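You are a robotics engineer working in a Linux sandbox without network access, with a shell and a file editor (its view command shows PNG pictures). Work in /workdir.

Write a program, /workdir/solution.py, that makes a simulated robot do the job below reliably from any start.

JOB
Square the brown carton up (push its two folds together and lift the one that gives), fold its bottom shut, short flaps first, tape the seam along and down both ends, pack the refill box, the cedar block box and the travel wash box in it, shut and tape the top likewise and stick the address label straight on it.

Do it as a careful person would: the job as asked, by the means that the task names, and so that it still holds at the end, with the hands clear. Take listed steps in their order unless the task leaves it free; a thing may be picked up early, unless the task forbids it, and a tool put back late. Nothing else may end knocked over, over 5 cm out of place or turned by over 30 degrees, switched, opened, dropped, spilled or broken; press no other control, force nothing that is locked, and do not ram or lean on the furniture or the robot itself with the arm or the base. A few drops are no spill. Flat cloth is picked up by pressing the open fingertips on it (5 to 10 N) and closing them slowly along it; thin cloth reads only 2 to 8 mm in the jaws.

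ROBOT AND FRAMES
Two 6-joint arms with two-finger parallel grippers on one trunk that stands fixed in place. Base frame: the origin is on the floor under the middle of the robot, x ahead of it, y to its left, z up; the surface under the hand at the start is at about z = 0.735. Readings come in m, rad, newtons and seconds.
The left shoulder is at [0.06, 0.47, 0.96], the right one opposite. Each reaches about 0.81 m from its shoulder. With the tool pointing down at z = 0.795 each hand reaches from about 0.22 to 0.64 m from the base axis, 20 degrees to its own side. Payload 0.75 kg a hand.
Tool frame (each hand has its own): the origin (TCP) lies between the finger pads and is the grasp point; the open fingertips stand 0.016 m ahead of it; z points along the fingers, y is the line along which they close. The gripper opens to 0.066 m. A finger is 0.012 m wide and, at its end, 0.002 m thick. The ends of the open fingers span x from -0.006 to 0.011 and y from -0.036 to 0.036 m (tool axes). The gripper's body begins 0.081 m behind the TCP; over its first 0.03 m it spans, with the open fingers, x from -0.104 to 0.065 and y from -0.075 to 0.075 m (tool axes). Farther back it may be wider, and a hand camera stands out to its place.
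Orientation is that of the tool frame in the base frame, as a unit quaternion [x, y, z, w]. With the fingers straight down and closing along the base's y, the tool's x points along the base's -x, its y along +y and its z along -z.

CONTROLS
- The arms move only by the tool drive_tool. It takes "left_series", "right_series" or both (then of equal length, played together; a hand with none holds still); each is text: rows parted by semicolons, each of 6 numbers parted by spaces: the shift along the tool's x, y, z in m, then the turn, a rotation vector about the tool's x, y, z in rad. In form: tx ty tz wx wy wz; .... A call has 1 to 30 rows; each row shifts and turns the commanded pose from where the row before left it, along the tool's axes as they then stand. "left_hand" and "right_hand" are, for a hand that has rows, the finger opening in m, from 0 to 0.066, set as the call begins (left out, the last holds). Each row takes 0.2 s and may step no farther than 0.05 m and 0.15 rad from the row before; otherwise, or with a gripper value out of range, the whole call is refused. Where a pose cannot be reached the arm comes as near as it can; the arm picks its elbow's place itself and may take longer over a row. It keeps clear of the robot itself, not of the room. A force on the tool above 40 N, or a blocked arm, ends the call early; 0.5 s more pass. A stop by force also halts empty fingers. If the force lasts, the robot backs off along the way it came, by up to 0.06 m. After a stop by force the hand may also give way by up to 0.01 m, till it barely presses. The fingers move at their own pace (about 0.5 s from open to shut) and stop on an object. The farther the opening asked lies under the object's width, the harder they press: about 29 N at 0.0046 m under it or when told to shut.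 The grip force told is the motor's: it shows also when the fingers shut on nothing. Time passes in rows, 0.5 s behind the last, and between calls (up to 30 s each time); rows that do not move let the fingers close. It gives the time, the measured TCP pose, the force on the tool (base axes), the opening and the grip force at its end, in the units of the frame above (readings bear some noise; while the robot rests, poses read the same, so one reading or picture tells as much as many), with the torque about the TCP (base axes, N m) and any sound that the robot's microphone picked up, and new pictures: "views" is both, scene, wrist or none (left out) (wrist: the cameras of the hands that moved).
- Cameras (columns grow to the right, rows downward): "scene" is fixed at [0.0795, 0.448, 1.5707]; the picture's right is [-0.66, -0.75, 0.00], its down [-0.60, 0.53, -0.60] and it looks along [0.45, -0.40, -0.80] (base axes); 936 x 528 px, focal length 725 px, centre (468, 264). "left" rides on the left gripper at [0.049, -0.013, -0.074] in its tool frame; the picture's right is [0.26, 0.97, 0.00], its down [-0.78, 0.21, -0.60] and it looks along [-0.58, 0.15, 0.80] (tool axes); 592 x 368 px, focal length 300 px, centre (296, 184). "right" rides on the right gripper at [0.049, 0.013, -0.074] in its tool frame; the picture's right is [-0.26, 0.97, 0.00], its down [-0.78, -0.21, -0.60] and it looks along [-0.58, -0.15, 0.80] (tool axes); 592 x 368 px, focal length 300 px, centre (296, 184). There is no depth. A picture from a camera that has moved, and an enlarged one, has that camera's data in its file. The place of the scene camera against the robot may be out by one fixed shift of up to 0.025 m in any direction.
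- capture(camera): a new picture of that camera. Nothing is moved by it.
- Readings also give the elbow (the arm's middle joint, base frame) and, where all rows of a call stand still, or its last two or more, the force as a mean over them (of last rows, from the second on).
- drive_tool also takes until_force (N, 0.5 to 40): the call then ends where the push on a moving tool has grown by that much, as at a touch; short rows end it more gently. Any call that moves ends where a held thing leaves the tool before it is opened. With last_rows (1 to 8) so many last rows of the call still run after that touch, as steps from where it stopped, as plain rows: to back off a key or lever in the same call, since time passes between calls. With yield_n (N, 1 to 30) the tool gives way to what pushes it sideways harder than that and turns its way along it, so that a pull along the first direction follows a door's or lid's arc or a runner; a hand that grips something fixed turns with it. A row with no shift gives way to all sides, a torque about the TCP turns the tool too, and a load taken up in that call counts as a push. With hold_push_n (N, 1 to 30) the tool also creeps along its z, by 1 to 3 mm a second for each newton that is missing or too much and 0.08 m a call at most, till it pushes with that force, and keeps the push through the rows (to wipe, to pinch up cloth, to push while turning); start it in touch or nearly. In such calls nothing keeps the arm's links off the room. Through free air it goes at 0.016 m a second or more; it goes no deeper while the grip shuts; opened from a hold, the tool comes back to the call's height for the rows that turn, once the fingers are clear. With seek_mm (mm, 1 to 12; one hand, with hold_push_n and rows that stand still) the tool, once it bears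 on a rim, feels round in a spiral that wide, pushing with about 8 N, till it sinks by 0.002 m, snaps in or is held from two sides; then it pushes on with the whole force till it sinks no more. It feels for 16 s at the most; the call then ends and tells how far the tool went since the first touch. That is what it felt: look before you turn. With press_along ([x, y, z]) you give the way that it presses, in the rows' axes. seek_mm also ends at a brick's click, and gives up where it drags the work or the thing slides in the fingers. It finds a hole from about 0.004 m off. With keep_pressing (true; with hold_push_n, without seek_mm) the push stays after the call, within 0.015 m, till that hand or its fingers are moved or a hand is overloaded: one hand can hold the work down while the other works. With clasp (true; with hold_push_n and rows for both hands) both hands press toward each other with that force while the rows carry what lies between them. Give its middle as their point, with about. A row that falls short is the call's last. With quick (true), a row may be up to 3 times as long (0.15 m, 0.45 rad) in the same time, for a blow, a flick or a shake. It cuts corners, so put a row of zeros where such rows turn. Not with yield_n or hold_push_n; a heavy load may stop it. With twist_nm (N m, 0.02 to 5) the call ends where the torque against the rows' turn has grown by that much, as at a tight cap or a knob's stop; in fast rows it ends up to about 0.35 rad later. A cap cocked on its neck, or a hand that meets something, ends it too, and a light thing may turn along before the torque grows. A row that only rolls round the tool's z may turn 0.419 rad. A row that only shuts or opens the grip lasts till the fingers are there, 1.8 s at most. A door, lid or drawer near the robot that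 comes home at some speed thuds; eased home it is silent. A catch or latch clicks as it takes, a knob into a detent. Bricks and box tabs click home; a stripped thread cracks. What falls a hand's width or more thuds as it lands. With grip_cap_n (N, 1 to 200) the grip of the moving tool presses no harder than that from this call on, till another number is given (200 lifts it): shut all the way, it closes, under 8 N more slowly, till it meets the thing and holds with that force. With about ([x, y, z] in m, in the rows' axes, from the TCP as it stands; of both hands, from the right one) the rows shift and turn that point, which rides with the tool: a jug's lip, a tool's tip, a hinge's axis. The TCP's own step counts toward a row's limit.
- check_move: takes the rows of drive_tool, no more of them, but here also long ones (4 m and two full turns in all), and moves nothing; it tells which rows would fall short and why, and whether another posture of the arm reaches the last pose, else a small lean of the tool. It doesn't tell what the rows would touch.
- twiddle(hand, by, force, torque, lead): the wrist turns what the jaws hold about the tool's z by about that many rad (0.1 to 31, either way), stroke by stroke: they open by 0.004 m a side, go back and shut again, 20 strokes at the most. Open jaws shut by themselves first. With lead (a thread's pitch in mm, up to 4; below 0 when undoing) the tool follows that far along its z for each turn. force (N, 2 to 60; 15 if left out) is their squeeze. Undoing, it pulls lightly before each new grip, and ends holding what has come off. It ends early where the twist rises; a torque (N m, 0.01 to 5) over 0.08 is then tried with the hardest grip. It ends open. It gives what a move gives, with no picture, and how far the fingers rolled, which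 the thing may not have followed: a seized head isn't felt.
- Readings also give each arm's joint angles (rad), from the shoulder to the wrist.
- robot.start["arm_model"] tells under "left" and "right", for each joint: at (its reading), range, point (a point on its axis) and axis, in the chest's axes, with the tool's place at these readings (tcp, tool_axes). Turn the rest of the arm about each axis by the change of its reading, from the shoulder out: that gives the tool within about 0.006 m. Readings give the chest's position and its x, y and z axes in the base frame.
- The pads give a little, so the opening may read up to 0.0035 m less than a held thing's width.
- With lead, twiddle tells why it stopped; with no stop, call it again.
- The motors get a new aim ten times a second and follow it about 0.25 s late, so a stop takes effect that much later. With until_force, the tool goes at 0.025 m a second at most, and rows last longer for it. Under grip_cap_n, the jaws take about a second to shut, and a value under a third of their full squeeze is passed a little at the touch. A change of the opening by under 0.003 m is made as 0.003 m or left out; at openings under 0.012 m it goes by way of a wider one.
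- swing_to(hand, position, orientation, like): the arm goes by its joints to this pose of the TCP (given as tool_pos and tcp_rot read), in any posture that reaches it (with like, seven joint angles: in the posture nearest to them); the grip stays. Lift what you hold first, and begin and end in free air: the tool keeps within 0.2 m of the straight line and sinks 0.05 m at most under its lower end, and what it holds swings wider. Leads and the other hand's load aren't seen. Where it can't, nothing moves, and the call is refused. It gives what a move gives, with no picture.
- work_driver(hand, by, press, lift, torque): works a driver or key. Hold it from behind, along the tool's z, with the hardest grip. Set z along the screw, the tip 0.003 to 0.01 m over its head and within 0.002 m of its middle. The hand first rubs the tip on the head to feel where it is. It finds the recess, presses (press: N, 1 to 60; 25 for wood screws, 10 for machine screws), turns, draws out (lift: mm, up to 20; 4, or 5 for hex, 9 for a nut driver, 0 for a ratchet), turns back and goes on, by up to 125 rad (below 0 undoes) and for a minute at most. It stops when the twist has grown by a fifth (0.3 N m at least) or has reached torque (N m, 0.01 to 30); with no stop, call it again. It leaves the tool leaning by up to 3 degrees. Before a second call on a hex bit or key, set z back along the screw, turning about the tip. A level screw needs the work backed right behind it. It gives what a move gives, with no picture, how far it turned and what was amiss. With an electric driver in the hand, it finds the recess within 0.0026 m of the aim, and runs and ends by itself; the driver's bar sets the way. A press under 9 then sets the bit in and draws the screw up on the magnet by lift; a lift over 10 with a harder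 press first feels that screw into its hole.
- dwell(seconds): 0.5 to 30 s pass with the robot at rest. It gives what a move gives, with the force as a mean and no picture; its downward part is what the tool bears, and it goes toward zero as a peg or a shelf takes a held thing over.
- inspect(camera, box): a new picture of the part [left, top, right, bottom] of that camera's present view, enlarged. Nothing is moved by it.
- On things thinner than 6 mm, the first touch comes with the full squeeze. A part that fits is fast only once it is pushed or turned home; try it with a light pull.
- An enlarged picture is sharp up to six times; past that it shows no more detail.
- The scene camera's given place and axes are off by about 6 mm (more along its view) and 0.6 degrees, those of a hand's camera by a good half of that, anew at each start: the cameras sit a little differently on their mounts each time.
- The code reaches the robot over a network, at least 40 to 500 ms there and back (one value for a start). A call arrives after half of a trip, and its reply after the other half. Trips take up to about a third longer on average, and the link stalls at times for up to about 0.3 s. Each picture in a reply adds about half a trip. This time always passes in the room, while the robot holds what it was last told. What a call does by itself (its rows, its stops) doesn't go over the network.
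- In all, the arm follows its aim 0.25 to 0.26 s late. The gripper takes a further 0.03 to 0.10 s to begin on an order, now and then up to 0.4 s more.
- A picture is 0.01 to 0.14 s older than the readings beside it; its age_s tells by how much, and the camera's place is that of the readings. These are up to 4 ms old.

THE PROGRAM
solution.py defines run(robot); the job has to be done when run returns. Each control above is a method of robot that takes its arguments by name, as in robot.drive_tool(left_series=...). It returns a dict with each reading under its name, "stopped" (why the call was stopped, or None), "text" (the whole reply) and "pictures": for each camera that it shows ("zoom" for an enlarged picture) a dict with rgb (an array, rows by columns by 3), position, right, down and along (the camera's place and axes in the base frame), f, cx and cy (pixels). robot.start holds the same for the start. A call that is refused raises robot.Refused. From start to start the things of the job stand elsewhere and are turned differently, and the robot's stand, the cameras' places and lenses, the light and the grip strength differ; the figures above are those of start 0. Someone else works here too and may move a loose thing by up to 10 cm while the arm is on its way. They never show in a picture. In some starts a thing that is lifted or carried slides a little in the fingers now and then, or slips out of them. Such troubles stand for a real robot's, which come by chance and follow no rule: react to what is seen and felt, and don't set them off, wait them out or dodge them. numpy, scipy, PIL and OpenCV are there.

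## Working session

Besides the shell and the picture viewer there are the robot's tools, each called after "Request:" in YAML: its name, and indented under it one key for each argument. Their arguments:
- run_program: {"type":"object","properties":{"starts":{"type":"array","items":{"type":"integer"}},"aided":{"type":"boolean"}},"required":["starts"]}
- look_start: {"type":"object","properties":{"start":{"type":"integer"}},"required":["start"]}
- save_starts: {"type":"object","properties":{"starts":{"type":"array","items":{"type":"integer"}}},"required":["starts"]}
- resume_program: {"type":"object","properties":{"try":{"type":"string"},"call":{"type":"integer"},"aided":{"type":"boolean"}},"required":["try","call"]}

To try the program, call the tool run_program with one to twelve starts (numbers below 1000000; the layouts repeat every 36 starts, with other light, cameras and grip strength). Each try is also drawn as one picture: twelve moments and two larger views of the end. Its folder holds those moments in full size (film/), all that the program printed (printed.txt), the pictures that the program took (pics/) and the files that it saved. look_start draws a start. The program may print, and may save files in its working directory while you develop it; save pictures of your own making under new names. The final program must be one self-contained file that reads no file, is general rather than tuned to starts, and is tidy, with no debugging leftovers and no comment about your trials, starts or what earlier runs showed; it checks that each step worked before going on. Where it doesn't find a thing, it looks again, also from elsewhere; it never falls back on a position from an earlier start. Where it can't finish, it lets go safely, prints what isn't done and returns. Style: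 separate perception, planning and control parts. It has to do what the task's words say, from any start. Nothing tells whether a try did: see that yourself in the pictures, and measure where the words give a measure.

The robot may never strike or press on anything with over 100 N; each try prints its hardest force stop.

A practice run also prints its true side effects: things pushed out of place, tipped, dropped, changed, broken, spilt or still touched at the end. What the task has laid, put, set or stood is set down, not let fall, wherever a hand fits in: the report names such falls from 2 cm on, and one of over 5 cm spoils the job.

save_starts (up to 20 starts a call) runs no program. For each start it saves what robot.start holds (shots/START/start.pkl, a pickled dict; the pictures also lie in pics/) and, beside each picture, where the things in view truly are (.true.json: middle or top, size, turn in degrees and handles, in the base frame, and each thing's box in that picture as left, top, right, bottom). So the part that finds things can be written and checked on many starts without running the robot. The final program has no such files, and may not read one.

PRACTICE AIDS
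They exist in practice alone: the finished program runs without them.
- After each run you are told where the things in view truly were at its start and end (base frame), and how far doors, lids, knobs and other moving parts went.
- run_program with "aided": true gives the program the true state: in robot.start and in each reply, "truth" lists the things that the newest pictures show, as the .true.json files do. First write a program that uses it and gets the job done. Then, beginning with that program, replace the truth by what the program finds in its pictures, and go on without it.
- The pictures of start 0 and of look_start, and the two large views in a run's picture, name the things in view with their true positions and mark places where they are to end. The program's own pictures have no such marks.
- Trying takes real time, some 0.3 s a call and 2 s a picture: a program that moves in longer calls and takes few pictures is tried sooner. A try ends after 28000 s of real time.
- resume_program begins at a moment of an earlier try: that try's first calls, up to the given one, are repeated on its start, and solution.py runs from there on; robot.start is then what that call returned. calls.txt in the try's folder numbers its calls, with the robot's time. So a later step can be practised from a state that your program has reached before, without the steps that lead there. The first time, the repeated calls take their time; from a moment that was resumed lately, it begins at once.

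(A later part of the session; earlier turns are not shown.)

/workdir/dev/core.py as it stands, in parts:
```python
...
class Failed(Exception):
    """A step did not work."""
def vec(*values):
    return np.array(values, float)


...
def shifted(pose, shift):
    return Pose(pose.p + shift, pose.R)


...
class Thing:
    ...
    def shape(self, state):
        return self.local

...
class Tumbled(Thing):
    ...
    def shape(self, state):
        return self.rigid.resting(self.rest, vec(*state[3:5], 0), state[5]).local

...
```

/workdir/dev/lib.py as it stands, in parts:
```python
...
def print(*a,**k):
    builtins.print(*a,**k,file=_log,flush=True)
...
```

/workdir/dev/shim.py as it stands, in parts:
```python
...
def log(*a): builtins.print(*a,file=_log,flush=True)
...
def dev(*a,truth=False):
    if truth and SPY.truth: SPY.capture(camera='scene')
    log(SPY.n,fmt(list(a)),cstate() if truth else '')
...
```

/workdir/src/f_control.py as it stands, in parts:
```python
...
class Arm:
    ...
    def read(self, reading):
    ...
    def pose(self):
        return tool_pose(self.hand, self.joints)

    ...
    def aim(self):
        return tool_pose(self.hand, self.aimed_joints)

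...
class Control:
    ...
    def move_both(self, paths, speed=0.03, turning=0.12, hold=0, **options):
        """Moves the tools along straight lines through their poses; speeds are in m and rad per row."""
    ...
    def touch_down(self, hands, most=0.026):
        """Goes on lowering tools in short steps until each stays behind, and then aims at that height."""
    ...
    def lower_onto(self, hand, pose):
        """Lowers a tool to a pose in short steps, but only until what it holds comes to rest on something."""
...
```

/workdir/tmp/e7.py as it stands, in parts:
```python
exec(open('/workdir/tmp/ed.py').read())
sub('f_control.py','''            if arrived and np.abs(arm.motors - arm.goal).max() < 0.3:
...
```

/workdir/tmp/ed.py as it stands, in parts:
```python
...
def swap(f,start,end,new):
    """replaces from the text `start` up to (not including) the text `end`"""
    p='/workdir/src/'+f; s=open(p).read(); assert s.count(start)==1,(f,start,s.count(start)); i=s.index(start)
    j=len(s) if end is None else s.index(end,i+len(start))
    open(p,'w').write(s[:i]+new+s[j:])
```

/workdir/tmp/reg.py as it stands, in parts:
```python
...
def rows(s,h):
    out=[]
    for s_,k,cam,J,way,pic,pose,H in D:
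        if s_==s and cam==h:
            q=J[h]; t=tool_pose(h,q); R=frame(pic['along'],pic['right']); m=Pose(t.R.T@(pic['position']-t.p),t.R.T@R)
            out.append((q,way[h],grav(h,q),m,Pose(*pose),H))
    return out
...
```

```bash
cd /workdir && cat src/f_control.py
```

```text
# ----------------------------------------------------------------------------
# Control: soft arms that follow paths and press with a wanted force
# ----------------------------------------------------------------------------
JOINT_STIFFNESS = vec(78, 400, 160, 80, 110, 20)
JOINT_LAG = vec(4.5, 12.5, 8, 2.8, 2.2, 4.5) * 1e-3
Payload = namedtuple("Payload", "weight centre contact")
NO_PAYLOAD = Payload(0, ZERO, ZERO)
GUN_PAYLOAD = Payload(5, GUN_IN_HAND.p + 0.01 * GUN_IN_HAND.R[:, 0], ROLLER_IN_HAND)
HANGING_PAYLOAD = Payload(5, ZERO, ZERO)


def between(first, second, share):
    return Pose(first.p + share * (second.p - first.p),
                first.R @ turn(share * turn_between(first.R, second.R)))


def step_count(first, second, shift, angle):
    return max(1, int(np.ceil(max(np.linalg.norm(second.p - first.p) / shift,
                                  np.linalg.norm(turn_between(first.R, second.R)) / angle) - 1e-6)))


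class Arm:
    """What one arm was told and what it reads. Poses and `joints` are true ones, not the motors'."""

    def __init__(self, hand, world, reading):
        self.hand, self.world = hand, world
        self.read(reading)
        self.goal, self.trim = self.motors, np.zeros(6)
        self.carry(None)
        self.stopped()

    def carry(self, name, balls=(), payload=NO_PAYLOAD):
        """Takes up what the hand holds, and the balls that cover it."""
        self.cargo, self.held, self.payload = name, balls, payload
        self.width, self.origin = self.opening, self.aim
        self.world.known.discard(name)

    def read(self, reading):
        hand = self.hand
        pose = Pose(vec(*reading[hand + "_tool_pos"]),
                    Rotation.from_quat(reading[hand + "_tcp_rot"]).as_matrix())
        self.motors = nearest_posture(hand, pose, np.delete(reading[hand + "_joint angles"], 2))
        self.opening = reading[hand + "_grip_width"]
        self.squeeze = reading[hand + "_grasp_force"]
        self.felt = vec(*reading[hand + "_wrist_force"])

    @property
    def joints(self):
        return self.world.true_joints(self.hand, self.motors)

    @property
    def aimed_joints(self):
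        return self.world.true_joints(self.hand, self.goal)

    @property
    def pose(self):
        return tool_pose(self.hand, self.joints)

    @property
    def aim(self):
        return tool_pose(self.hand, self.aimed_joints)

    @property
    def tips(self):
        return self.pose.p + FINGERTIP * self.pose.R[:, 2]

    @property
    def push(self):
        """The force with which the hand, or what it holds, presses; reckoned from how far the joints give."""
        lever = self.aim.R @ self.payload.contact
        slopes = jacobian(self.hand, self.goal)
        give = (slopes[:3] + np.cross(slopes[3:].T, lever).T).T / (JOINT_STIFFNESS * JOINT_LAG)[:, None]
        return self.force + np.linalg.lstsq(give, (self.goal - self.motors) / JOINT_LAG, rcond=None)[0]

    def motors_for(self, joints):
        return 2 * joints - self.world.true_joints(self.hand, joints)

    def command_for(self, goal, way, force):
        """The pose to command so that the arm, with its sag and friction, gets to the goal and presses."""
        rotation = tool_pose(self.hand, goal).R
        weight, centre, contact = self.payload
        load = np.r_[force + weight * Z,
                     np.cross(rotation @ contact, force) + np.cross(rotation @ centre, weight * Z)]
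        stretch = UPPER_ARM * np.sin(goal[1] + UPPER_ARM_BEND) + FOREARM * np.sin(goal[1] + goal[2])
        sag = vec(0, 0.015 + 0.052 * (stretch - 0.45), 0.008, 0, 0.004, 0)
        joints = goal + JOINT_LAG * way - sag + self.trim + jacobian(self.hand, goal).T @ load / JOINT_STIFFNESS
        return tool_pose(self.hand, np.clip(joints, JOINT_LOW + vec(0.01, 0.01, 0.19, 0.01, 0.01, 0.01),
                                            JOINT_HIGH - 0.01))

    def plan(self, goals, force):
        """Goal, way of the joints and command for each row, while the force goes to the given one."""
        rows, last, way = [], self.goal, self.way
        for count, goal in enumerate(goals, 1):
            way = np.clip(way + np.clip((goal - last) / 0.002, -1, 1), -1, 1)
            pressing = self.force + (force - self.force) * count / len(goals)
            rows.append((goal, way, self.command_for(goal, way, pressing)))
            last = goal
        return rows

    def stopped(self, on_line=None):
        """Takes up that the robot has set the command back to about where the tool is."""
        self.goal, self.way, self.force, self.in_step = self.motors, np.zeros(6), NO_FORCE, False
        measured = tool_pose(self.hand, self.motors)
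        if on_line is None:
            self.command = between(measured, self.command_for(self.motors, self.way, NO_FORCE), 0.5)
        else:
            first, second = on_line
            line = second.p - first.p
            self.command = Pose(first.p + line * ((measured.p - first.p) @ line) / (line @ line + 1e-10), second.R)


class Control:
    def __init__(self, robot, world):
        self.robot, self.world = robot, world
        self.arms = {hand: Arm(hand, world, robot.start) for hand in HANDS}
        self.planner = Planner(world, self.arms)
        self.sounds = []

    def call(self, tool, **arguments):
        try:
            reply = getattr(self.robot, tool)(**arguments)
        except self.robot.Refused as refusal:
            raise Failed(f"the robot refused a call: {refusal}") from refusal
        if "left_tool_pos" in reply:
            for arm in self.arms.values():
                arm.read(reply)
        for line in re.findall(r"heard: (.*)", reply["text"]):
            self.sounds += line.split(", ")
        return reply

    def view(self, picture, camera):
        return self.world.view(picture, camera, {hand: arm.motors for hand, arm in self.arms.items()},
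                               {hand: arm.opening for hand, arm in self.arms.items()})

    def capture(self, camera):
        return self.view(self.call("capture", camera=camera)["pictures"][camera], camera)

    def get_in_step(self, hand):
        """Gives the arm an absolute command, so that the rows after it start from a known pose."""
        arm = self.arms[hand]
        command = arm.command_for(arm.goal, arm.way, NO_FORCE)
        with contextlib.suppress(Failed):
            self.call("swing_to", hand=hand, position=command.p.tolist(),
                      orientation=Rotation.from_matrix(command.R).as_quat().tolist(),
                      like=np.insert(arm.goal, 2, 0).tolist())
            arm.command, arm.in_step = command, True

    def play(self, goals, grip=None, force=None, **options):
        """Runs the arms through equally many sets of motor angles. Tells whether they got to the end."""
        arms = [self.arms[hand] for hand in goals]
        grip, force = grip or {}, force or {}
        plans = [arm.plan(goals[arm.hand], force.get(arm.hand, arm.force)) for arm in arms]
        rows = [[(arm.goal, arm.way, arm.command) for arm in arms]]
        for row in zip(*plans):
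            last = rows[-1]
            count = max(step_count(old[2], new[2], 0.048, 0.145) for old, new in zip(last, row))
            rows += [[(new[0], new[1], between(old[2], new[2], part / count)) for old, new in zip(last, row)]
                     for part in range(1, count + 1)]
        for arm in arms:
            arm.force = force.get(arm.hand, arm.force)
        for start in range(0, len(rows) - 1, 30):
            chunk = rows[start:start + 31]
            for index, arm in enumerate(arms):
                poses = [row[index][2] for row in chunk]
                options[arm.hand + "_series"] = "; ".join(
                    " ".join(f"{value:.6f}" for value in np.r_[(new.p - old.p) @ old.R, turn_between(old.R, new.R)])
                    for old, new in zip(poses, poses[1:]))
                if arm.hand in grip:
                    options[arm.hand + "_hand"] = grip[arm.hand]
                arm.goal, arm.way, arm.command = chunk[-1][index]
            reply = self.call("drive_tool", views="none", **options)
            dev_motion(arms, reply)
            halt = reply["stopped"] or ""
            short = [arm for arm in arms if f"{arm.hand} hand out of reach" in reply["text"]]
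            for index, arm in enumerate(arms):
                if "row's line" in halt:
                    row = int(re.search(r"row (\d+)", halt).group(1))
                    arm.stopped((chunk[row - 1][index][2], chunk[row][index][2]))
                elif halt or arm in short:
                    arm.stopped()
            for arm in arms:
                self.check_hold(arm, "left the tool" in halt)
            if halt or short:
                return False
        return True

    def check_hold(self, arm, in_doubt):
        """Fails if the fingers have shut on nothing where they held a thing."""
        cargo = arm.cargo
        if not cargo or arm.width < 0.001:
            return
        if in_doubt:
            still = "; ".join(["0 0 0 0 0 0"] * 4)
            self.call("drive_tool", views="none", **{arm.hand + "_series": still, arm.hand + "_hand": 0})
        if arm.opening < max(arm.width - 0.012, 0.4 * arm.width):
            self.world.lose(cargo, arm.tips)
            arm.carry(None)
            raise Failed(f"the {cargo} slipped out of the hand")

    def move_both(self, paths, speed=0.03, turning=0.12, hold=0, **options):
        """Moves the tools along straight lines through their poses; speeds are in m and rad per row."""
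        paths = {hand: [self.arms[hand].aim] + ([path] if isinstance(path, Pose) else list(path))
                 for hand, path in paths.items()}
        joints = {hand: [self.arms[hand].aimed_joints] for hand in paths}
        for leg in range(len(next(iter(paths.values()))) - 1):
            count = max(step_count(*path[leg:leg + 2], speed, turning) for path in paths.values())
            for hand, path in paths.items():
                for part in range(1, count + 1):
                    pose = between(*path[leg:leg + 2], part / count)
                    joints[hand].append(nearest_posture(hand, pose, joints[hand][-1]))
        goals = {hand: [self.arms[hand].motors_for(q) for q in series[1:] + series[-1:] * hold]
                 for hand, series in joints.items()}
        arrived = self.play(goals, **options)
        for hand, path in paths.items():
            if not arrived and np.linalg.norm(self.arms[hand].pose.p - path[-1].p) > 0.03:
                raise Failed(f"the {hand} hand was stopped on its way")
        return arrived

    def move(self, hand, path, grip=None, force=None, **options):
        return self.move_both({hand: path}, grip=None if grip is None else {hand: grip},
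                              force=None if force is None else {hand: force}, **options)

    def shift(self, hand, shift, **options):
        return self.move(hand, shifted(self.arms[hand].aim, shift), **options)

    def stay(self, hands, rows, **options):
        """Keeps the aim while the grip or the force changes."""
        return self.play({hand: [self.arms[hand].goal] * rows for hand in hands}, **options)

    def grip(self, hand, opening, rows=4, most=200):
        """Opens or shuts the fingers, which press with `most` newtons at the most from then on."""
        self.stay([hand], rows, grip={hand: opening}, grip_cap_n=most)

    def settle(self, *hands, tolerance=0.0015):
        """Trims the command until the tools, in free air, are where they are aimed."""
        for _ in range(2):
            arms = [arm for arm in map(self.arms.get, hands) if np.linalg.norm(arm.pose.p - arm.aim.p) > tolerance]
            for arm in arms:
                error = arm.goal - arm.motors
                error[np.abs(error) < 0.002] = 0
                arm.trim = arm.trim + np.clip(error * np.where(error * arm.way > 0, 0.9, 0.6), -0.03, 0.03)
                arm.way = np.where(error, np.sign(error), arm.way)
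            if arms:
                self.stay([arm.hand for arm in arms], 1)

    def touch_down(self, hands, most=0.026):
        """Goes on lowering tools in short steps until each stays behind, and then aims at that height."""
        def lag(hand):
            return self.arms[hand].pose.p[2] - self.arms[hand].aim.p[2]

        least = {hand: lag(hand) for hand in hands}
        for _ in range(int(most / 0.002)):
            dev("  lag", [(lag(hand), self.arms[hand].felt[2]) for hand in hands])
            least = {hand: min(least[hand], lag(hand)) for hand in hands}
            free = [hand for hand in hands if lag(hand) < least[hand] + 0.0035]
            if not free:
                self.move_both({hand: shifted(self.arms[hand].aim, lag(hand) * Z) for hand in hands})
                return
            self.move_both({hand: shifted(self.arms[hand].aim, -0.002 * Z) for hand in free})
        raise Failed("the hand found nothing to touch")

    def lower_onto(self, hand, pose):
        """Lowers a tool to a pose in short steps, but only until what it holds comes to rest on something."""
        arm = self.arms[hand]
        start, least = arm.aim, np.inf
        for share in np.linspace(0, 1, step_count(start, pose, 0.003, 0.05) + 1)[1:]:
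            self.move(hand, between(start, pose, share))
            lag = arm.pose.p[2] - arm.aim.p[2]
            least = min(least, lag)
            if lag > least + 0.003:
                self.shift(hand, lag * Z)
                return

    def travel(self, hand, target, grip=None, ignore=(), flipped=False):
        """Goes round everything to a pose or to true joint angles."""
        arm = self.arms[hand]
        end = postures(hand, target)[flipped] if isinstance(target, Pose) else target
        if joint_margin(end) < 0:
            raise Failed(f"the {hand} arm cannot take the pose it needs")
        for _ in range(3):
            if not arm.in_step:
                self.get_in_step(hand)
            arm.opening = max(arm.opening, grip or 0)
            stops = [arm.aimed_joints] + self.planner.route(hand, arm.aimed_joints, end, ignore)
            line = np.vstack([joint_line(a, b, 0.01)[1:] for a, b in zip(stops, stops[1:])])
            poses, picked = tool_pose(hand, np.vstack([stops[0], line])), [0]
            for index in range(1, len(line)):
                last = picked[-1]
                if (np.linalg.norm(poses.p[index] - poses.p[last]) > 0.033
                        or np.vdot(poses.R[index], poses.R[last]) < 1 + 2 * np.cos(0.115)
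                        or np.abs(line[index] - line[last]).max() > 0.13):
                    picked.append(index)
            goals = [arm.motors_for(line[index - 1]) for index in picked[1:] + [len(line)]]
            arm.trim = np.zeros(6)
            arrived = self.play({hand: goals}, None if grip is None else {hand: grip}, {hand: NO_FORCE})
            if arrived and np.abs(arm.motors - arm.goal).max() < 0.3:
                if step_count(arm.pose, arm.aim, 0.012, 0.018) > 1:
                    self.get_in_step(hand)
                return
            arm.stopped()
        raise Failed(f"the {hand} arm did not get where it was sent")


class Eyes:
    """Takes pictures, from other places if need be, and brings the estimate up to date."""

    def __init__(self, control):
        self.control, self.world, self.planner = control, control.world, control.planner
        self.random = np.random.default_rng(3)

    def examine(self, view, names, **options):
        found = {name for name in names if self.world.see(view, name, **options)}
        dev_seen(self.world, view, names, found)
        return found

    def zoom(self, points):
        """An enlarged scene picture that shows the points."""
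        view = self.control.view(self.control.robot.start["pictures"]["scene"], "scene")
        pixels = view.project(self.world.camera_pose(view), points)[0]
        size = vec(*view.size[::-1])
        half = size * np.clip(((np.ptp(pixels, axis=0) + 40) / size).max(), 0.2, 0.99) / 2
        middle = np.clip((pixels.min(0) + pixels.max(0)) / 2, half, size - half - 1)
        box = [int(value) for value in np.r_[middle - half, middle + half]]
        return self.control.view(self.control.call("inspect", camera="scene", box=box)["pictures"]["zoom"], "scene")

    def glance(self, hand, name):
        """Looks at a thing from where the hand is, and trusts this picture over the earlier ones."""
        self.world.estimate.loosen(name, np.r_[0.002, 0.002, 0.01, np.zeros(len(self.world.estimate[name]) - 3)])
        return bool(self.examine(self.control.capture(hand), [name]))

    def look(self, hand, points, roam=0.0, distance=0.3, side=ZERO):
        """A picture of a place from near the present posture or, with `roam`, from a varied one."""
        arm = self.control.arms[hand]
        near, narrow = arm.joints, arm.opening < 0.05 and not arm.cargo
        if roam or side.any() or near[4] < 0:
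            tips = flat(0.6 * points.mean(0) + 0.4 * SHOULDER[hand]) + 1.02 * Z
            near = postures(hand, Pose(tips, DOWN))[0]
            near = near + roam * self.random.uniform(-1, 1, 6) * vec(0.3, 0.3, 0.4, 1.2, 0.6, 2)
        near = np.clip(near, JOINT_LOW + 0.3, JOINT_HIGH - 0.3)
        near[4] = max(near[4], 0.3)
        loose = 1 + roam + 3 * side.any()
        self.control.travel(hand, self.planner.viewpoint(hand, points, near, distance, loose, side))
        self.control.stay([hand], 1 + 2 * narrow, grip={hand: WIDE_OPEN} if narrow else None)
        return self.control.capture(hand)

    def locate(self, name, hand):
        """Finds a thing again with a hand's camera; it need not be where it was."""
        for attempt in range(6):
            corners = self.world.corners(name)
            points = corners[::len(corners) // 24 + 1]
            if attempt:
                self.examine(self.control.capture("scene"), [name])
                self.world.estimate.loosen(name, self.world.estimate.spread(name) + 0.003 * attempt)
            if self.examine(self.look(hand, points, min(attempt / 2, 1), 0.3 + 0.03 * attempt), [name]):
                return
        raise Failed(f"the {name} is not to be found")

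    def search(self, name):
        """Looks for a thing that has fallen, and from three more sides at how it lies; tells whether it was found."""
        def hand_for(point):
            hand = "left" if point[1] > -0.03 else "right"
            self.control.travel(OTHER[hand], PARKED[OTHER[hand]])
            return hand

        for attempt in range(10):
            spot = self.world.fallen[name] + 0.04 * min(attempt, 5) * heading(2.4 * attempt)
            spot[0] = np.clip(spot[0], 0.3, 0.65)
            if attempt == 1:
                for hand in HANDS:
                    self.control.travel(hand, PARKED[hand])
                views = [self.control.capture("scene")]
            else:
                views = [self.look(hand_for(spot), TABLE_PATCH + spot, 1, 0.38)]
            guesses = self.world.guesses(views[0], name)
            dev_guess(self.world, views[0], guesses)
            if not guesses:
                continue
            corners = guesses[0].thing.corners(guesses[0].estimate[name])
            hand = hand_for(corners.mean(0))
            for slew in (0, 1.3, -1.3):
                side = swing(Z, heading(bearing(SHOULDER[hand] - corners.mean(0)) + slew), 30)
                views.append(self.look(hand, corners[::len(corners) // 24 + 1], distance=0.32, side=side))
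            best = self.world.best_guess(views, name)
            dev_guess(self.world, views[-1], [best] * int(best.share > 0))
            if best.share > 0.45:
                self.world.accept(best)
                return True
        return False
```

```bash
cd /workdir && grep -n "drag\|TROUBLE\|flat carton" runs/099_start284/log.txt | cut -c1-260 | head -60; sed -n 76,112p src/e_poses.py; sed -n 245,292p src/e_poses.py
```

```text
14:36   see r none ['flat carton']
23:36   see s none ['flat carton']
42:86 drag [79.1 19.4 -277.8] 15.3 10.2 [-2.3 3.8 0.8] [-0.2 -2.9 -0.2] 
54:114 drag [86.3 9.2 -368.1] 16.5 10.1 [-1.8 4.2 0.6] [-0.2 -3.4 -0.1] 
66:142 drag [87.2 6.5 -383.5] 17.1 9.9 [-3.1 3.0 2.2] [-0.7 -1.1 -0.1] 
77:168 drag [85.6 5.3 -373.5] 16.4 9.8 [-4.8 4.0 -1.1] [0.3 -3.2 -0.1] 
81:TROUBLE 175 step 2 the flat carton could not be drawn within reach ['square_up', 'draw_carton_near']
93:201 drag [70.0 1.7 -304.4] 16.7 10.1 [-4.0 4.4 -0.0] [-0.6 -2.2 0.0] 
104:227 drag [69.2 2.8 -302.6] 15.6 9.9 [-5.9 5.7 -0.2] [-0.4 -1.5 -0.2] 
116:255 drag [58.5 -1.0 -249.2] 11.7 11.5 [-8.2 5.8 -3.0] [-1.5 -1.0 2.4] 
119:262   see l none ['flat carton']
121:268   see l none ['flat carton']
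388:TROUBLE 968 step 10 the left hand was stopped on its way ['fold_long_flaps', 'crease_long_flap', 'move', 'move_both']
475:TROUBLE 1185 step 12 the right arm cannot take the pose it needs ['stick_label', 'take_label', 'travel']
481:TROUBLE 1201 step 12 the right arm cannot take the pose it needs ['stick_label', 'lay_label', 'travel']
486:TROUBLE 1217 step 12 the right arm cannot take the pose it needs ['stick_label', 'lay_label', 'travel']
491:TROUBLE 1233 step 12 the right arm cannot take the pose it needs ['stick_label', 'lay_label', 'travel']
496:TROUBLE 1248 step 12 the right arm cannot take the pose it needs ['stick_label', 'lay_label', 'travel']
class Site:
    """The carton's axes on the table, and hand poses that are given in them."""

    def __init__(self, state, stance="lying"):
        self.state, self.stance = vec(*state[:3]), stance
        self.centre, self.along = vec(state[0], state[1], TABLE), heading(state[2])
        self.across = np.cross(Z, self.along)
        self.short_hinge = carton_middle(stance) + SHORT_HINGE
        self.long_hinge = carton_middle(stance) + LONG_HINGE
        self.top = self.long_hinge + CARD

    def at(self, along, across, height):
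        return self.centre + along * self.along + across * self.across + height * Z

    def local(self, point):
        return (point - self.centre) @ np.column_stack([self.along, self.across, Z])

    def area(self, along, across):
        return np.array([self.at(a, b, 0) for a in along for b in across])

    def solid(self):
        """The standing carton, with its long flaps half shut, as an obstacle."""
        half = vec(HALF_LENGTH + CARD, HALF_WIDTH + CARD, self.top + 0.05)
        return Obstacle(Pose(self.centre, spin(2, self.state[2])), -half, half)

    def toward(self, other, share):
        return Site(self.state + share * (other.state - self.state), self.stance)

    def drag_finger(self, hand, height):
        """The shut fingers on top of the flat carton, near the fold on their own side."""
        tips = self.at(LEFT_FOLD + 0.03 if hand == "left" else RIGHT_FOLD - 0.03, -0.045, height)
        return tips_at(tips, slanted(unit(flat(tips - SHOULDER[hand])), 8))

    def fold_finger(self, hand, along, height, tilt=25):
        """On a fold of the flat carton: the shut left fingers, or the outer one of the open right hand."""
        inward = -MIRROR[hand] * self.along
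        spread = WIDE_OPEN / 2 * swing(inward, Z, tilt) * (hand == "right")
                return hand, poses
        raise Failed("the tape gun stands where it cannot be pushed over")

    def label_hold(self):
        """The flattest way of taking the label that leaves the hand room and lets it reach the carton."""
        obstacles, place = self.planner.obstacles(["label"]), self.world.place("label")
        site = Site(self.estimate["carton"], "upright")

        def merit(hold):
            stops = ((-0.02, 0.06), (-0.015, 0.01), (LABEL_DEPTH, 0), (0, LABEL_LIFT))
            poses = [label_grasp(place, hold, *stop) for stop in stops]
            joints = np.array([postures("right", pose)[hold.flipped] for pose in poses])
            sticking = postures("right", site.label_hold(hold, 0, 0.01))[0]
            free = min(room("right", *arm_balls("right", joints, 0.02), obstacles).min(), 0.012)
            margin = min(joint_margin(joints), joint_margin(sticking), np.abs(joints[:, 4]).min(), 0.25)
            return 100 * free + 10 * margin - 0.01 * hold.pitch - 0.1 * hold.flipped + 0.02 * hold.side

        return max((LabelHold(*hold) for hold in itertools.product(range(16, 37, 4), (1, -1), (0, 1))), key=merit)

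    def flat_place(self):
        """The nearest place for the flat carton at which both hands can work on its folds."""
        here, gun = self.estimate["flat carton"], self.world.corners("gun")
        places = [vec(*place) for place in itertools.product(
            np.arange(0.4, 0.461, 0.01), np.arange(0.03, 0.151, 0.01), np.radians(np.arange(-98, -83, 2)))]
        places.sort(key=lambda place: np.linalg.norm(vec(1, 1, 0.2) * (place - here)))
        obstacles = self.planner.obstacles(["flat carton", *BOX_SIZES])[len(FURNITURE):]
        for place in places:
            site = Site(place)
            finger = postures("right", site.fold_finger("right", RIGHT_FOLD + 0.016, 0))[0]
            if (footprint_gap(site.area((0, RIGHT_FOLD), (-0.14, 0.14)), gun) > 0.015
                    and room("right", *arm_balls("right", finger, WIDE_OPEN), obstacles) > 0.004):
                return place
        return places[0]

    def work_areas(self):
        """The parts of the table that have to be free of boxes, each with its margin."""
        upright = Site(WORK_SPOT["upright"])
        areas = [(Site(spot).area((-0.113, 0.113), (-0.078, 0.078)), 0.04) for spot in WORK_SPOT.values()]
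        areas.append((upright.area((-0.04, 0.04), (0, 0.2)), 0.02))
        if "flat carton" in self.world.known:
            place = self.flat_place()
            swept = np.vstack([self.world.corners("flat carton"), self.world.things["flat carton"].corners(place)])
            areas += [(swept, 0.012), (Site(place).area((LEFT_FOLD - 0.08, 0), (-0.035, 0.035)), 0.01)]
        return areas

    def in_the_way(self, name):
        corners = self.world.corners(name)
        return any(footprint_gap(corners, area) < margin for area, margin in self.work_areas())
```

```bash
cd /workdir && grep -h "drag" runs/09[029]_start*/log.txt | cut -c1-220 | head -70; for d in runs/09[029]_start*; do echo -n "$d $(grep -c ' drag ' $d/log.txt); "; done
```

```text
104 drag [2.8 -0.5 -430.3] 7.7 13.7 [-3.5 -2.4 -0.0] [7.0 -6.6 0.8] 
75 drag [34.6 -14.9 28.8] 8.0 5.8 [-1.7 2.6 -0.5] [-7.5 1.7 -0.5] 
72 drag [10.5 15.3 -4.7] 10.5 12.4 [-4.5 -3.0 0.7] [-0.0 -4.8 -0.8] 
72 drag [31.5 32.6 -296.6] 11.4 12.0 [-2.2 -1.0 -1.5] [1.0 -2.1 0.8] 
93 drag [47.8 2.5 -16.6] 10.3 12.4 [-7.0 4.0 -2.0] [-3.6 -2.3 1.1] 
116 drag [16.6 -4.1 -4.4] 7.8 14.0 [-6.0 3.5 -0.3] [-2.5 -2.3 -0.2] 
88 drag [-4.9 37.2 107.5] 13.2 10.5 [-2.1 -0.5 1.4] [0.3 -7.6 -0.6] 
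74 drag [-11.2 62.6 -3.6] 15.0 10.4 [-3.3 -0.6 -0.2] [3.5 -9.1 0.4] 
115 drag [65.1 42.0 -296.8] 10.9 11.0 [-5.7 -4.1 -0.7] [-1.1 -2.0 -0.3] 
94 drag [12.5 58.4 336.3] 15.7 10.9 [-6.0 -3.5 -1.4] [-3.4 -1.4 0.3] 
71 drag [60.3 -0.8 25.8] 8.5 15.1 [-5.0 1.3 -0.2] [-4.1 -2.6 -0.1] 
112 drag [-2.3 3.0 338.9] 10.9 12.1 [-1.1 2.8 -0.5] [-7.2 4.0 0.2] 
87 drag [-3.7 57.4 -201.1] 12.6 11.2 [-0.6 0.9 -1.3] [1.8 -3.9 0.7] 
72 drag [45.6 0.2 83.5] 9.7 12.7 [-2.4 2.4 -1.7] [-8.5 2.7 1.0] 
88 drag [18.0 4.7 -8.0] 9.8 11.4 [-3.2 2.3 -2.3] [-3.7 0.8 1.0] 
76 drag [22.5 1.7 -234.2] 9.2 14.2 [-4.2 -3.5 0.3] [-1.3 -4.0 0.0] 
82 drag [17.3 1.9 1.0] 11.1 13.1 [-5.0 2.7 -2.3] [-3.2 0.6 1.0] 
107 drag [-8.9 13.9 126.5] 12.7 11.1 [-0.1 -1.2 2.0] [-1.0 -4.3 -1.3] 
74 drag [-4.4 21.6 -66.9] 10.3 12.0 [-3.5 1.0 -1.4] [4.6 -4.0 1.2] 
101 drag [45.3 11.1 -100.6] 8.2 16.0 [-8.8 -3.5 -0.3] [-0.5 -4.3 -0.1] 
89 drag [99.1 -3.8 1.1] 10.5 11.6 [-6.1 3.9 0.4] [-3.7 1.2 -0.5] 
113 drag [2.6 -8.8 -151.9] 7.4 12.5 [-2.6 -1.2 -0.0] [4.0 -3.7 0.2] 
111 drag [-4.5 90.4 71.5] 13.6 11.1 [-1.7 -4.1 1.2] [3.7 -6.9 -0.2] 
75 drag [10.2 -17.3 -8.0] 8.4 12.9 [-0.9 5.5 0.1] [-3.8 0.8 0.2] 
63 drag [-40.7 17.1 255.4] 15.1 10.0 [0.3 0.6 -0.7] [5.1 -0.8 0.1] 
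87 drag [2.3 103.6 16.4] 15.4 11.8 [0.5 -4.1 0.3] [0.2 -4.8 -0.3] 
89 drag [-3.1 2.3 -86.9] 9.9 13.5 [-1.2 0.3 -0.6] [3.2 -4.1 0.4] 
86 drag [79.1 19.4 -277.8] 15.3 10.2 [-2.3 3.8 0.8] [-0.2 -2.9 -0.2] 
114 drag [86.3 9.2 -368.1] 16.5 10.1 [-1.8 4.2 0.6] [-0.2 -3.4 -0.1] 
142 drag [87.2 6.5 -383.5] 17.1 9.9 [-3.1 3.0 2.2] [-0.7 -1.1 -0.1] 
168 drag [85.6 5.3 -373.5] 16.4 9.8 [-4.8 4.0 -1.1] [0.3 -3.2 -0.1] 
201 drag [70.0 1.7 -304.4] 16.7 10.1 [-4.0 4.4 -0.0] [-0.6 -2.2 0.0] 
227 drag [69.2 2.8 -302.6] 15.6 9.9 [-5.9 5.7 -0.2] [-0.4 -1.5 -0.2] 
255 drag [58.5 -1.0 -249.2] 11.7 11.5 [-8.2 5.8 -3.0] [-1.5 -1.0 2.4] 
72 drag [5.6 20.4 -123.6] 10.0 12.4 [-2.1 1.3 -1.5] [1.3 -2.9 0.7] 
122 drag [-2.3 3.4 -82.1] 12.0 11.3 [-0.2 -0.6 0.1] [4.2 -4.3 -0.1] 
runs/090_start1 1; runs/090_start10 1; runs/090_start13 1; runs/090_start18 0; runs/090_start19 1; runs/090_start2 2; runs/090_start21 1; runs/090_start25 0; runs/090_start3 1; runs/090_start4 1; runs/090_start7 1; runs/090_start8 1; runs/092_start216 1; runs/092_start221 1; runs/092_start222 1; runs/092_start225 1; runs/092_start227 1; runs/092_start228 1; runs/092_start230 1; runs/092_start231 1; runs/092_start232 1; runs/092_start233 1; runs/092_start236 0; runs/092_start238 0; runs/099_start275 0; runs/099_start276 1; runs/099_start278 0; runs/099_start279 1; runs/099_start280 1; runs/099_start281 1; runs/099_start282 1; runs/099_start283 1; runs/099_start284 7; runs/099_start285 1; runs/099_start286 0; runs/099_start287 1; 
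```

```bash
cd /workdir && sed -n 36,128p runs/099_start284/log.txt | cut -c1-230; ls runs/099_start284/ runs/099_start284/film | head -60
```

```text
78   lag -0.3 2.1 0.3 1.7 
79   lag 1.6 1.2 0.4 0.7 
80   lag 3.5 2.6 0.6 2.5 
81   lag 3.4 1.6 0.3 4.4 
82   lag 3.3 1.8 2.2 6.9 
83   lag 3.3 1.9 4.1 11.6 
86 drag [79.1 19.4 -277.8] 15.3 10.2 [-2.3 3.8 0.8] [-0.2 -2.9 -0.2] 
89   see l fla? 0.10
90   see r fla? 0.10
93   see l fla* 0.97(-2 -1 0)
96   see l fla 0.81(-1 0 -0)
102   see r fla 0.83(-0 -1 0)
106   lag 1.2 2.6 -3.3 1 
107   lag 0.4 1.5 -3.0 2.6 
108   lag 2.3 2.1 -3.2 1.4 
109   lag 4.2 0.7 -1.8 3.8 
110   lag 4.1 2.9 0.1 6.5 
111   lag 4.0 2.2 2.0 11.4 
114 drag [86.3 9.2 -368.1] 16.5 10.1 [-1.8 4.2 0.6] [-0.2 -3.4 -0.1] 
117   see l fla? 0.08
118   see r fla? 0.10
121   see l fla* 0.99(1 -2 0)
124   see l fla 0.81(-1 -1 -0)
130   see r fla 0.78(-0 -2 -0)
134   lag 2.4 1.9 -2.2 1.9 
135   lag 1.5 1.9 -2.2 1.6 
136   lag 2.6 1.3 -3.4 2.2 
137   lag 4.5 2 -2.0 5 
138   lag 6.5 1.5 0.0 8.9 
139   lag 6.3 2 1.9 13.5 
142 drag [87.2 6.5 -383.5] 17.1 9.9 [-3.1 3.0 2.2] [-0.7 -1.1 -0.1] 
145   see l fla? 0.06
146   see r fla? 0.12
149   see l fla* 0.97(-1 -1 -1)
152   see l fla 0.94(-0 -0 -1)
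158   see r fla 0.89(0 -1 -1)
161   lag -0.8 1.7 -4.3 1.6 
162   lag 1.1 1.2 -3.8 1.6 
163   lag 3.0 1.7 -3.7 2 
164   lag 2.9 2.3 -2.1 6.2 
165   lag 2.8 2.3 -0.2 10.4 
168 drag [85.6 5.3 -373.5] 16.4 9.8 [-4.8 4.0 -1.1] [0.3 -3.2 -0.1] 
171   see l fla? 0.05
172   see r fla? 0.17
175   see l fla 0.93(-0 -1 -1)
TROUBLE 175 step 2 the flat carton could not be drawn within reach ['square_up', 'draw_carton_near']
179   after C[0.33, 0.079, 0.737] y-66 t0 []
179 restore 0 True [343.6 -354.2 -1.31] [342.4 -353.7 -1.31] 
182   see l fla 0.93(-0 0 -1)
188   see r fla 0.80(0 -1 -1)
192   lag 0.5 1.2 0.9 0.6 
193   lag 0.6 1.2 -0.8 1.9 
194   lag 1.4 1.7 -0.4 2.4 
195   lag 3.3 2 -0.2 1.7 
196   lag 5.1 2.2 0.3 3.3 
197   lag 5.0 1.1 2.2 9 
198   lag 4.9 1.9 4.2 12.3 
201 drag [70.0 1.7 -304.4] 16.7 10.1 [-4.0 4.4 -0.0] [-0.6 -2.2 0.0] 
204   see l fla? 0.05
205   see r fla? 0.32
208   see l fla 0.98(2 -3 -1)
211   see l fla 0.97(0 -1 -1)
217   see r fla 0.96(1 -2 -1)
220   lag 1.1 1.5 -2.9 2.2 
221   lag 0.3 0.6 -3.7 1.5 
222   lag 2.2 1.8 -3.9 3.2 
223   lag 4.1 1.6 -2.0 5.5 
224   lag 4.0 1.9 -0.1 9.5 
227 drag [69.2 2.8 -302.6] 15.6 9.9 [-5.9 5.7 -0.2] [-0.4 -1.5 -0.2] 
230   see l fla? 0.19
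231   see r fla? 0.30
234   see l fla 0.95(0 -2 -1)
237   see l fla 1.00(0 -1 -1)
243   see r fla 0.84(1 -1 -1)
247   lag 0.7 2.9 -2.8 1.8 
248   lag 0.1 1.9 -2.7 2.6 
249   lag 0.4 1.7 -3.2 1.9 
250   lag 1.5 4.7 -1.5 6.2 
251   lag 3.4 9.1 0.5 11.7 
252   lag 3.6 11 1.3 16.1 
255 drag [58.5 -1.0 -249.2] 11.7 11.5 [-8.2 5.8 -3.0] [-1.5 -1.0 2.4] 
258   see l fla 0.94(1 -0 -0)
259   see r fla 0.86(2 -0 -0)
262   see l none ['flat carton']
265   see l fla 0.98(2 -2 -0)
268   see l none ['flat carton']
274   see r fla 0.97(1 -1 -0)
278   lag -1.1 0.0 -0.4 2 
279   lag -1.2 2.8 -0.1 1.6 
280   lag -1.9 3 -1.2 1.2 
281   lag -2.5 3.8 -0.7 2.3 
282   lag -0.8 6.1 0.7 4.3 
283   lag 1.4 12.4 2.6 9.6 
runs/099_start284/:
calls.txt
film
film.png
fits
log.txt
motion.pkl
pics
printed.txt
solution.py
state0.pkl
state0.txt
state1.pkl
state1.txt
state10.pkl
state10.txt
state11.pkl
state11.txt
state2.pkl
state2.txt
state3.pkl
state3.txt
state4.pkl
state4.txt
state5.pkl
state5.txt
state6.pkl
state6.txt
state7.pkl
state7.txt
state8.pkl
state8.txt
state9.pkl
state9.txt
stateT1191.pkl
stateT1191.txt
stateT1206.pkl
stateT1206.txt
stateT1222.pkl
stateT1222.txt
stateT1238.pkl
stateT1238.txt
stateT1253.pkl
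stateT1253.txt
stateT179.pkl
stateT179.txt
stateT975.pkl
stateT975.txt

runs/099_start284/film:
00_0s.png
01_235s.png
02_467s.png
03_704s.png
04_1068s.png
05_1141s.png
06_1265s.png
07_1404s.png
08_1435s.png
09_1512s.png
```

```bash
cd /workdir && cat > tmp/lagstat.py <<'E'
import glob,re,numpy as np
out=[]
for f in sorted(glob.glob('runs/09[029]_start*/log.txt')):
    L=open(f).read().split('\n'); i=0
    while i<len(L):
        if re.match(r'\d+   lag',L[i]):
            j=i; rows=[]
            while re.match(r'\d+   lag',L[j]):
                rows.append([float(x) for x in L[j].split()[2:]]); j+=1
            a=np.array(rows)
            for h in range(a.shape[1]//2):
                lag,fz=a[:,2*h],a[:,2*h+1]
                least=np.minimum.accumulate(lag); k=np.argmax(lag>=least+3.45)
                out.append((f[5:-8],L[j].split()[1],h,round(fz[k]-fz[:k+1].min(),1),round(fz[k],1),k))
            i=j
        else: i+=1
g=np.array([o[3] for o in out]); print(len(g),np.percentile(g,[0,2,5,10,25,50,75,100]))
for o in out:
    if o[3]<6: print(o)
E
python3 tmp/lagstat.py; grep -n "touch_down\|lower_onto" src/*.py
```

```text
146 [ 0.     0.47   1.175  5.2    7.5    9.6   11.6   20.3  ]
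('090_start19', 'table', 0, np.float64(0.0), np.float64(1.5), np.int64(4))
('090_start3', 'drag', 0, np.float64(4.4), np.float64(5.2), np.int64(4))
('090_start4', 'table', 0, np.float64(1.1), np.float64(2.2), np.int64(4))
('090_start7', 'drag', 0, np.float64(3.4), np.float64(4.1), np.int64(4))
('090_start7', 'table', 0, np.float64(5.3), np.float64(6.0), np.int64(6))
('092_start221', 'drag', 0, np.float64(5.1), np.float64(6.1), np.int64(4))
('092_start221', 'table', 0, np.float64(3.4), np.float64(5.3), np.int64(5))
('092_start231', 'table', 0, np.float64(5.1), np.float64(7.0), np.int64(5))
('099_start275', 'table', 0, np.float64(4.6), np.float64(5.9), np.int64(7))
('099_start276', 'table', 1, np.float64(5.9), np.float64(7.0), np.int64(7))
('099_start279', 'table', 0, np.float64(0.5), np.float64(2.1), np.int64(6))
('099_start284', 'drag', 0, np.float64(1.4), np.float64(2.6), np.int64(3))
('099_start284', 'drag', 0, np.float64(0.0), np.float64(0.7), np.int64(3))
('099_start284', 'drag', 0, np.float64(0.2), np.float64(1.5), np.int64(4))
('099_start284', 'drag', 0, np.float64(0.5), np.float64(1.7), np.int64(2))
('099_start284', 'drag', 0, np.float64(1.0), np.float64(2.2), np.int64(4))
('099_start284', 'drag', 0, np.float64(1.0), np.float64(1.6), np.int64(3))
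src/f_control.py:246:    def touch_down(self, hands, most=0.026):
src/f_control.py:262:    def lower_onto(self, hand, pose):
src/g_steps.py:241:            control.touch_down(HANDS)
src/g_steps.py:263:            control.touch_down(HANDS)
src/g_steps.py:833:            control.lower_onto("left", tips_over(0.012))
```

```bash
cd /workdir && cat > tmp/e8.py <<'E'
exec(open('tmp/ed.py').read())
swap('f_control.py','    def touch_down(','    def lower_onto(','''    def touch_down(self, hands, most=0.03):
        """Goes on lowering tools in short steps until each stays behind and presses, and then aims at that height."""
        def resistance(hand):
            arm = self.arms[hand]
            return vec(arm.pose.p[2] - arm.aim.p[2], arm.felt[2])

        least = {hand: resistance(hand) for hand in hands}
        for _ in range(int(most / 0.002)):
            dev("  lag", [resistance(hand).tolist() for hand in hands])
            least = {hand: np.minimum(least[hand], resistance(hand)) for hand in hands}
            free = [hand for hand in hands if np.any(resistance(hand) - least[hand] < (0.0035, 4))]
            if not free:
                self.move_both({hand: shifted(self.arms[hand].aim, resistance(hand)[0] * Z) for hand in hands})
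                return
            self.move_both({hand: shifted(self.arms[hand].aim, -0.002 * Z) for hand in free})
        raise Failed("the hand found nothing to touch")

''')
E
python3 tmp/e8.py; cat tmp/ed.py; sed -n 385,625p src/g_steps.py
```

```text
def sub(f,a,b,n=1):
    p='/workdir/src/'+f; s=open(p).read(); assert s.count(a)>=1,(f,a)
    if n==1: assert s.count(a)==1,(f,a,s.count(a))
    open(p,'w').write(s.replace(a,b))
def swap(f,start,end,new):
    """replaces from the text `start` up to (not including) the text `end`"""
    p='/workdir/src/'+f; s=open(p).read(); assert s.count(start)==1,(f,start,s.count(start)); i=s.index(start)
    j=len(s) if end is None else s.index(end,i+len(start))
    open(p,'w').write(s[:i]+new+s[j:])
class Turning(Workbench):
    """Moving the standing carton between the shut fingers of both hands."""

    def move_clasp(self, here, there, stops, force, **options):
        """Each stop is the share of the way from here to there, the height, the turn and the fingers' gap."""
        paths = {hand: [here.toward(there, share).clasp(hand, *stop) for share, *stop in stops] for hand in HANDS}
        inward = here.toward(there, stops[-1][0]).across
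        self.control.move_both(paths, force={hand: force * MIRROR[hand] * inward for hand in HANDS}, **options)

    def clasp_carton(self, height):
        self.approach("left", "carton", lambda: self.site().clasp("left", self.site().top + 0.06, 0, 0.05), grip=0)
        self.approach("right", "carton", lambda: self.site().clasp("right", self.site().top + 0.11, 0, 0.03), grip=0,
                      flipped=True)
        here = self.site()
        self.move_clasp(here, here, [(0, height, 0, 0.018)], 0)
        self.control.settle(*HANDS)
        self.move_clasp(here, here, [(0, height, 0, 0)], 0, speed=0.008)
        self.move_clasp(here, here, [(0, height, 0, 0)], 12, hold=4)
        dev("clasp", [here.local(arm.tips) for arm in self.arms.values()], truth=True)
        return here

    def release_clasp(self, here, there, height, turned):
        self.move_clasp(here, there, [(1, height + 0.002, turned, 0.005)], 0, hold=2)
        self.move_clasp(here, there, [(1, height + 0.044, turned, 0.018), (1, 0.3, turned, 0.03)], 0)
        self.estimate.set("carton", np.r_[there.state, self.estimate["carton"][3:]],
                          np.r_[0.012, 0.012, 0.07, self.estimate.spread("carton")[3:]])
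        self.park("right")

    def turn_over(self):
        """Clasps the carton between the hands and rolls it upright."""
        if self.world.carton.stance == "upright":
            self.eyes.locate("carton", "left")
            return
        self.centre_carton()
        low = 0.12
        high = 2 * LONG_HINGE + FLAP + CARD - low
        here, there = self.clasp_carton(low), Site(WORK_SPOT["upright"], "upright")
        self.move_clasp(here, there, [(0, 0.2, 0, 0)], 12, speed=0.02)
        for angles in np.linspace(0, 183, 19)[1:].reshape(3, 6):
            self.move_clasp(here, there, [(angle / 183, 0.2, angle, 0) for angle in angles], 12)
            dev("turn", np.linalg.norm(self.arms["left"].tips - self.arms["right"].tips), truth=True)
        self.move_clasp(here, there, [(1, high + 0.02, 183, 0)], 12, speed=0.02)
        self.move_clasp(here, there, [(1, high - 0.014, 183, 0)], 6, speed=0.008)
        dev("down", truth=True)
        self.expect_carton("upright", there.state, 90, [0] * 4, 0.012)
        self.release_clasp(here, there, high - 0.014, 183)
        self.eyes.locate("carton", "left")

    def work_spot(self):
        return Site(WORK_SPOT[self.world.carton.stance], self.world.carton.stance)

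    def off_spot(self):
        return np.linalg.norm(vec(1, 1, 0.15) * (self.work_spot().state - self.site().state))

    def site_on_spot(self):
        if self.off_spot() > 0.025:
            raise Failed("the carton is no longer on the work spot")
        return self.site()

    def centre_carton(self):
        """Brings the standing carton back to the work spot, if it has got away from there."""
        for _ in range(4):
            if self.off_spot() < 0.012:
                return
            there = self.work_spot()
            dev("centre", there.state - self.site().state)
            if self.flap_angle(1) < 15:
                self.draw_by_flap(there)
            else:
                self.carry_between_hands(there)
            self.estimate.set("carton", np.r_[there.state, self.estimate["carton"][3:]],
                              np.r_[0.01, 0.01, 0.08, 0.04, self.estimate.spread("carton")[4:]])
            self.eyes.locate("carton", "left")
        raise Failed("the carton could not be brought back to the work spot")

    def draw_by_flap(self, there):
        """Slides the carton by its upright back flap."""
        control, arm = self.control, self.arms["left"]

        def pinch(site):
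            shear = self.estimate["carton"][3]
            return site.flap_pinch(site.at(HALF_WIDTH * np.cos(shear), HALF_WIDTH + CARD / 2, site.long_hinge), 90, 15)

        self.approach("left", "carton", lambda: backed_off(pinch(self.site()), 0.07), grip=0.05)
        here = self.site()
        control.move("left", pinch(here), speed=0.02)
        control.grip("left", 0)
        control.move("left", [shifted(pinch(here.toward(there, share)), lift * Z)
                              for share, lift in ((0, 0.003), (0.5, 0.003), (1, 0.003), (1, 0))], speed=0.008, turning=0.05)
        control.settle("left")
        control.grip("left", 0.04)
        control.move("left", backed_off(arm.aim, 0.08))

    def carry_between_hands(self, there):
        height = there.top - 0.025
        here = self.clasp_carton(height)
        self.move_clasp(here, there, [(0, height + 0.006, 0, 0), (1, height + 0.006, 0, 0), (1, height, 0, 0)], 8, speed=0.008)
        self.release_clasp(here, there, height, 0)


class Folding(Turning):
    """Shuts the four flaps that are uppermost."""

    def fold_short_flaps(self):
        for _ in range(3):
            self.centre_carton()
            self.push_short_flaps()
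            if self.crease_short_flaps():
                return
        raise Failed("the short flaps do not stay shut")

    def push_short_flaps(self):
        """Folds both short flaps in at once, so that the carton is not pushed away."""
        control, opening = self.control, 0.04
        for hand in HANDS:
            self.approach(hand, "carton", lambda: self.site().short_flap_pad(hand, 0, 0.12, 0.015, 0, opening), grip=opening)
        site = self.site_on_spot()
        control.move_both({hand: site.short_flap_pad(hand, 0, 0.052, 0.015, 0, opening) for hand in HANDS}, speed=0.02)
        control.settle(*HANDS)
        for angles in ((0, 10, 20), (30, 40, 50), (60, 70, 80, 90), (100, 110), (122,)):
            force = np.interp(angles[-1], [0, 60], [2, 5])
            control.move_both({hand: [site.short_flap_pad(hand, angle, np.interp(angle, [70, 110], [0.052, 0.043]), 0.002,
                                                          np.interp(angle, [10, 100], [0, 48]), opening) for angle in angles]
                               for hand in HANDS}, speed=0.01,
                              force={hand: force * swing(-MIRROR[hand] * site.along, -Z, angles[-1]) for hand in HANDS})
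            dev("short", angles[-1], [arm.pose.p - arm.aim.p for arm in self.arms.values()], truth=angles[-1] in (50, 122))
        control.move_both({hand: [site.short_flap_pad(hand, angle, 0.045, 0.008, 48, opening) for angle in (100, 80, 60)]
                           + [site.short_flap_pad(hand, 0, 0.09, 0.02, 30, opening)] for hand in HANDS},
                          speed=0.015, force={hand: NO_FORCE for hand in HANDS})
        self.expect_flaps((0, 0), 60)

    def crease_short_flaps(self):
        """Squeezes each short flap against its wall, after which it stays level; tells whether both were felt."""
        control = self.control
        control.move_both({hand: self.site().astride_end(hand, 0, 0.1) for hand in HANDS},
                          grip={hand: WIDE_OPEN for hand in HANDS}, hold=1)
        for hand in HANDS:
            self.eyes.glance(hand, "carton")
        site = self.site()
        control.move_both({hand: site.astride_end(hand, 0.007, 0.05) for hand in HANDS})
        control.settle(*HANDS)
        control.move_both({hand: site.astride_end(hand, 0.007, -0.035) for hand in HANDS}, speed=0.012)
        dev("astride", [arm.pose.p - arm.aim.p for arm in self.arms.values()], truth=True)
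        for rows in (5, 8):
            control.stay(HANDS, rows, grip={hand: 0.016 for hand in HANDS})
        dev("squeeze", [(arm.opening, arm.squeeze) for arm in self.arms.values()], truth=True)
        squeezed = all(arm.opening < 0.021 and arm.squeeze > 0.8 for arm in self.arms.values())
        control.stay(HANDS, 3, grip={hand: WIDE_OPEN for hand in HANDS})
        control.move_both({hand: site.astride_end(hand, 0.007, 0.11) for hand in HANDS}, speed=0.02)
        self.expect_flaps((0, 0), 91, 0.03)
        dev("creased", truth=True)
        self.park("right")
        self.eyes.locate("carton", "left")
        return squeezed

    def look_along_seam(self, hand):
        """A picture of the carton's top and of the end wall on the hand's side, in which both long flaps stand out."""
        site, end = self.site(), MIRROR[hand]
        points = np.vstack([site.area((-0.03 * end, 0.113 * end), (-0.07, 0.07)) + site.top * Z,
                            site.area((0.113 * end,), (-0.06, 0.06)) + (site.top - 0.06) * Z])
        return self.eyes.look(hand, points, distance=0.26, side=swing(end * site.along, Z, 45))

    def pinch_long_flap(self, side):
        """Takes a long flap by its near end."""
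        control, arm = self.control, self.arms["left"]

        def pinch():
            return self.site().end_pinch(side, self.flap_angle(side))

        for _ in range(3):
            self.approach("left", "carton", lambda: shifted(backed_off(pinch(), 0.06), 0.01 * Z), grip=0.04)
            control.move("left", [backed_off(pinch(), 0.035), pinch()], speed=0.02)
            control.grip("left", 0)
            dev("end pinch", side, self.flap_angle(side), arm.opening, arm.pose.p - arm.aim.p)
            if self.holds("left", CARD):
                return
            control.grip("left", 0.04)
            control.move("left", backed_off(arm.aim, 0.06))
            self.estimate.loosen("carton", [0.01, 0.01, 0.05, 0.05, 0.2, 0, 0.2, 0])
            self.eyes.locate("carton", "left")
        raise Failed("a long flap could not be taken")

    def crease_long_flap(self, side):
        """The left hand bends a long flap and the right one presses it flat; it then stays half shut."""
        control, left, right = self.control, self.arms["left"], self.arms["right"]
        self.approach("right", "carton", lambda: self.site().long_flap_press(side, 70, 0.1), grip=0)
        self.site_on_spot()
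        self.pinch_long_flap(side)
        site = self.site()
        most = max(angle for angle in range(50, 75, 2) if angle == 50 or room(
            "left", *arm_balls("left", postures("left", site.end_pinch(side, angle))[0], 0), FURNITURE) > 0.008)
        control.move("left", [site.end_pinch(side, angle) for angle in np.linspace(self.flap_angle(side), most, 8)],
                     turning=0.08)
        control.move("right", site.long_flap_press(side, most, 0.02))
        control.settle("right")
        inward = swing(-side * site.across, -Z, most)
        control.move("right", site.long_flap_press(side, most), speed=0.01, force=4 * inward)
        dev("crease", most, left.opening, left.pose.p - left.aim.p, right.pose.p - right.aim.p, truth=True)
        control.grip("left", 0.03, 2)
        loose = shifted(left.aim, -0.01 * inward)
        control.move("left", [loose, shifted(backed_off(loose, 0.03), 0.005 * Z), shifted(backed_off(loose, 0.055), 0.03 * Z)],
                     speed=0.02)
        dev("let go", truth=True)
        control.move("right", site.long_flap_press(side, 90), speed=0.005, force=-11 * Z, hold=8)
        dev("flat", site.local(right.tips) - site.top * Z, truth=True)
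        control.move("right", [site.long_flap_press(side, angle, 0.003) for angle in (75, 55)], speed=0.008, force=NO_FORCE)
        control.move("right", site.long_flap_press(side, 70, 0.1))
        self.expect_flaps([50 if flap == side else self.flap_angle(flap) for flap in (-1, 1)], 91, 0.12)
        dev("rest", truth=True)

    def fold_long_flaps(self):
        """Creases the long flaps until both stay half shut, from where one hand can press them down together."""
        self.centre_carton()
        for _ in range(3):
            sides = [side for side in (-1, 1) if self.flap_angle(side) < 45]
            if not sides:
                return
            for side in sides:
                self.crease_long_flap(side)
            self.eyes.locate("carton", "right")
            self.park("right")
            self.approach("left", "carton", lambda: self.site().astride_seam(-0.01, 0, 0.08, 25), grip=0.055)
        raise Failed("the long flaps do not stay half shut")

    def hold_long_flaps(self):
        """Presses both long flaps shut with the left hand; they are half shut unless tape has joined them."""
        control = self.control
        self.approach("left", "carton", lambda: self.site().astride_seam(-0.01, 0, 0.08, 25), grip=0.055)
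        site, joined = self.site_on_spot(), self.world.carton.stance in self.joined
        control.move("left", site.astride_seam(-0.01, 0, 0.05, 25))
        control.settle("left")
        control.move("left", site.astride_seam(-0.01, 0, 0.001, 25), speed=0.006, force=-20 * Z, hold=2)
        self.expect_flaps((89, 89), 91, 0.02)
        view = control.capture("left")
        self.eyes.examine(view, ["carton"], may_have_moved=False)
        dev("held", site.local(self.arms["left"].tips) - site.top * Z, site.local(self.site().centre), truth=True)
        if not (joined or self.world.seam_is_shut(view)) or np.linalg.norm(self.site().centre - site.centre) > 0.013:
            raise Failed("the long flaps did not go down together")


class Taping(Handling, Folding):
```

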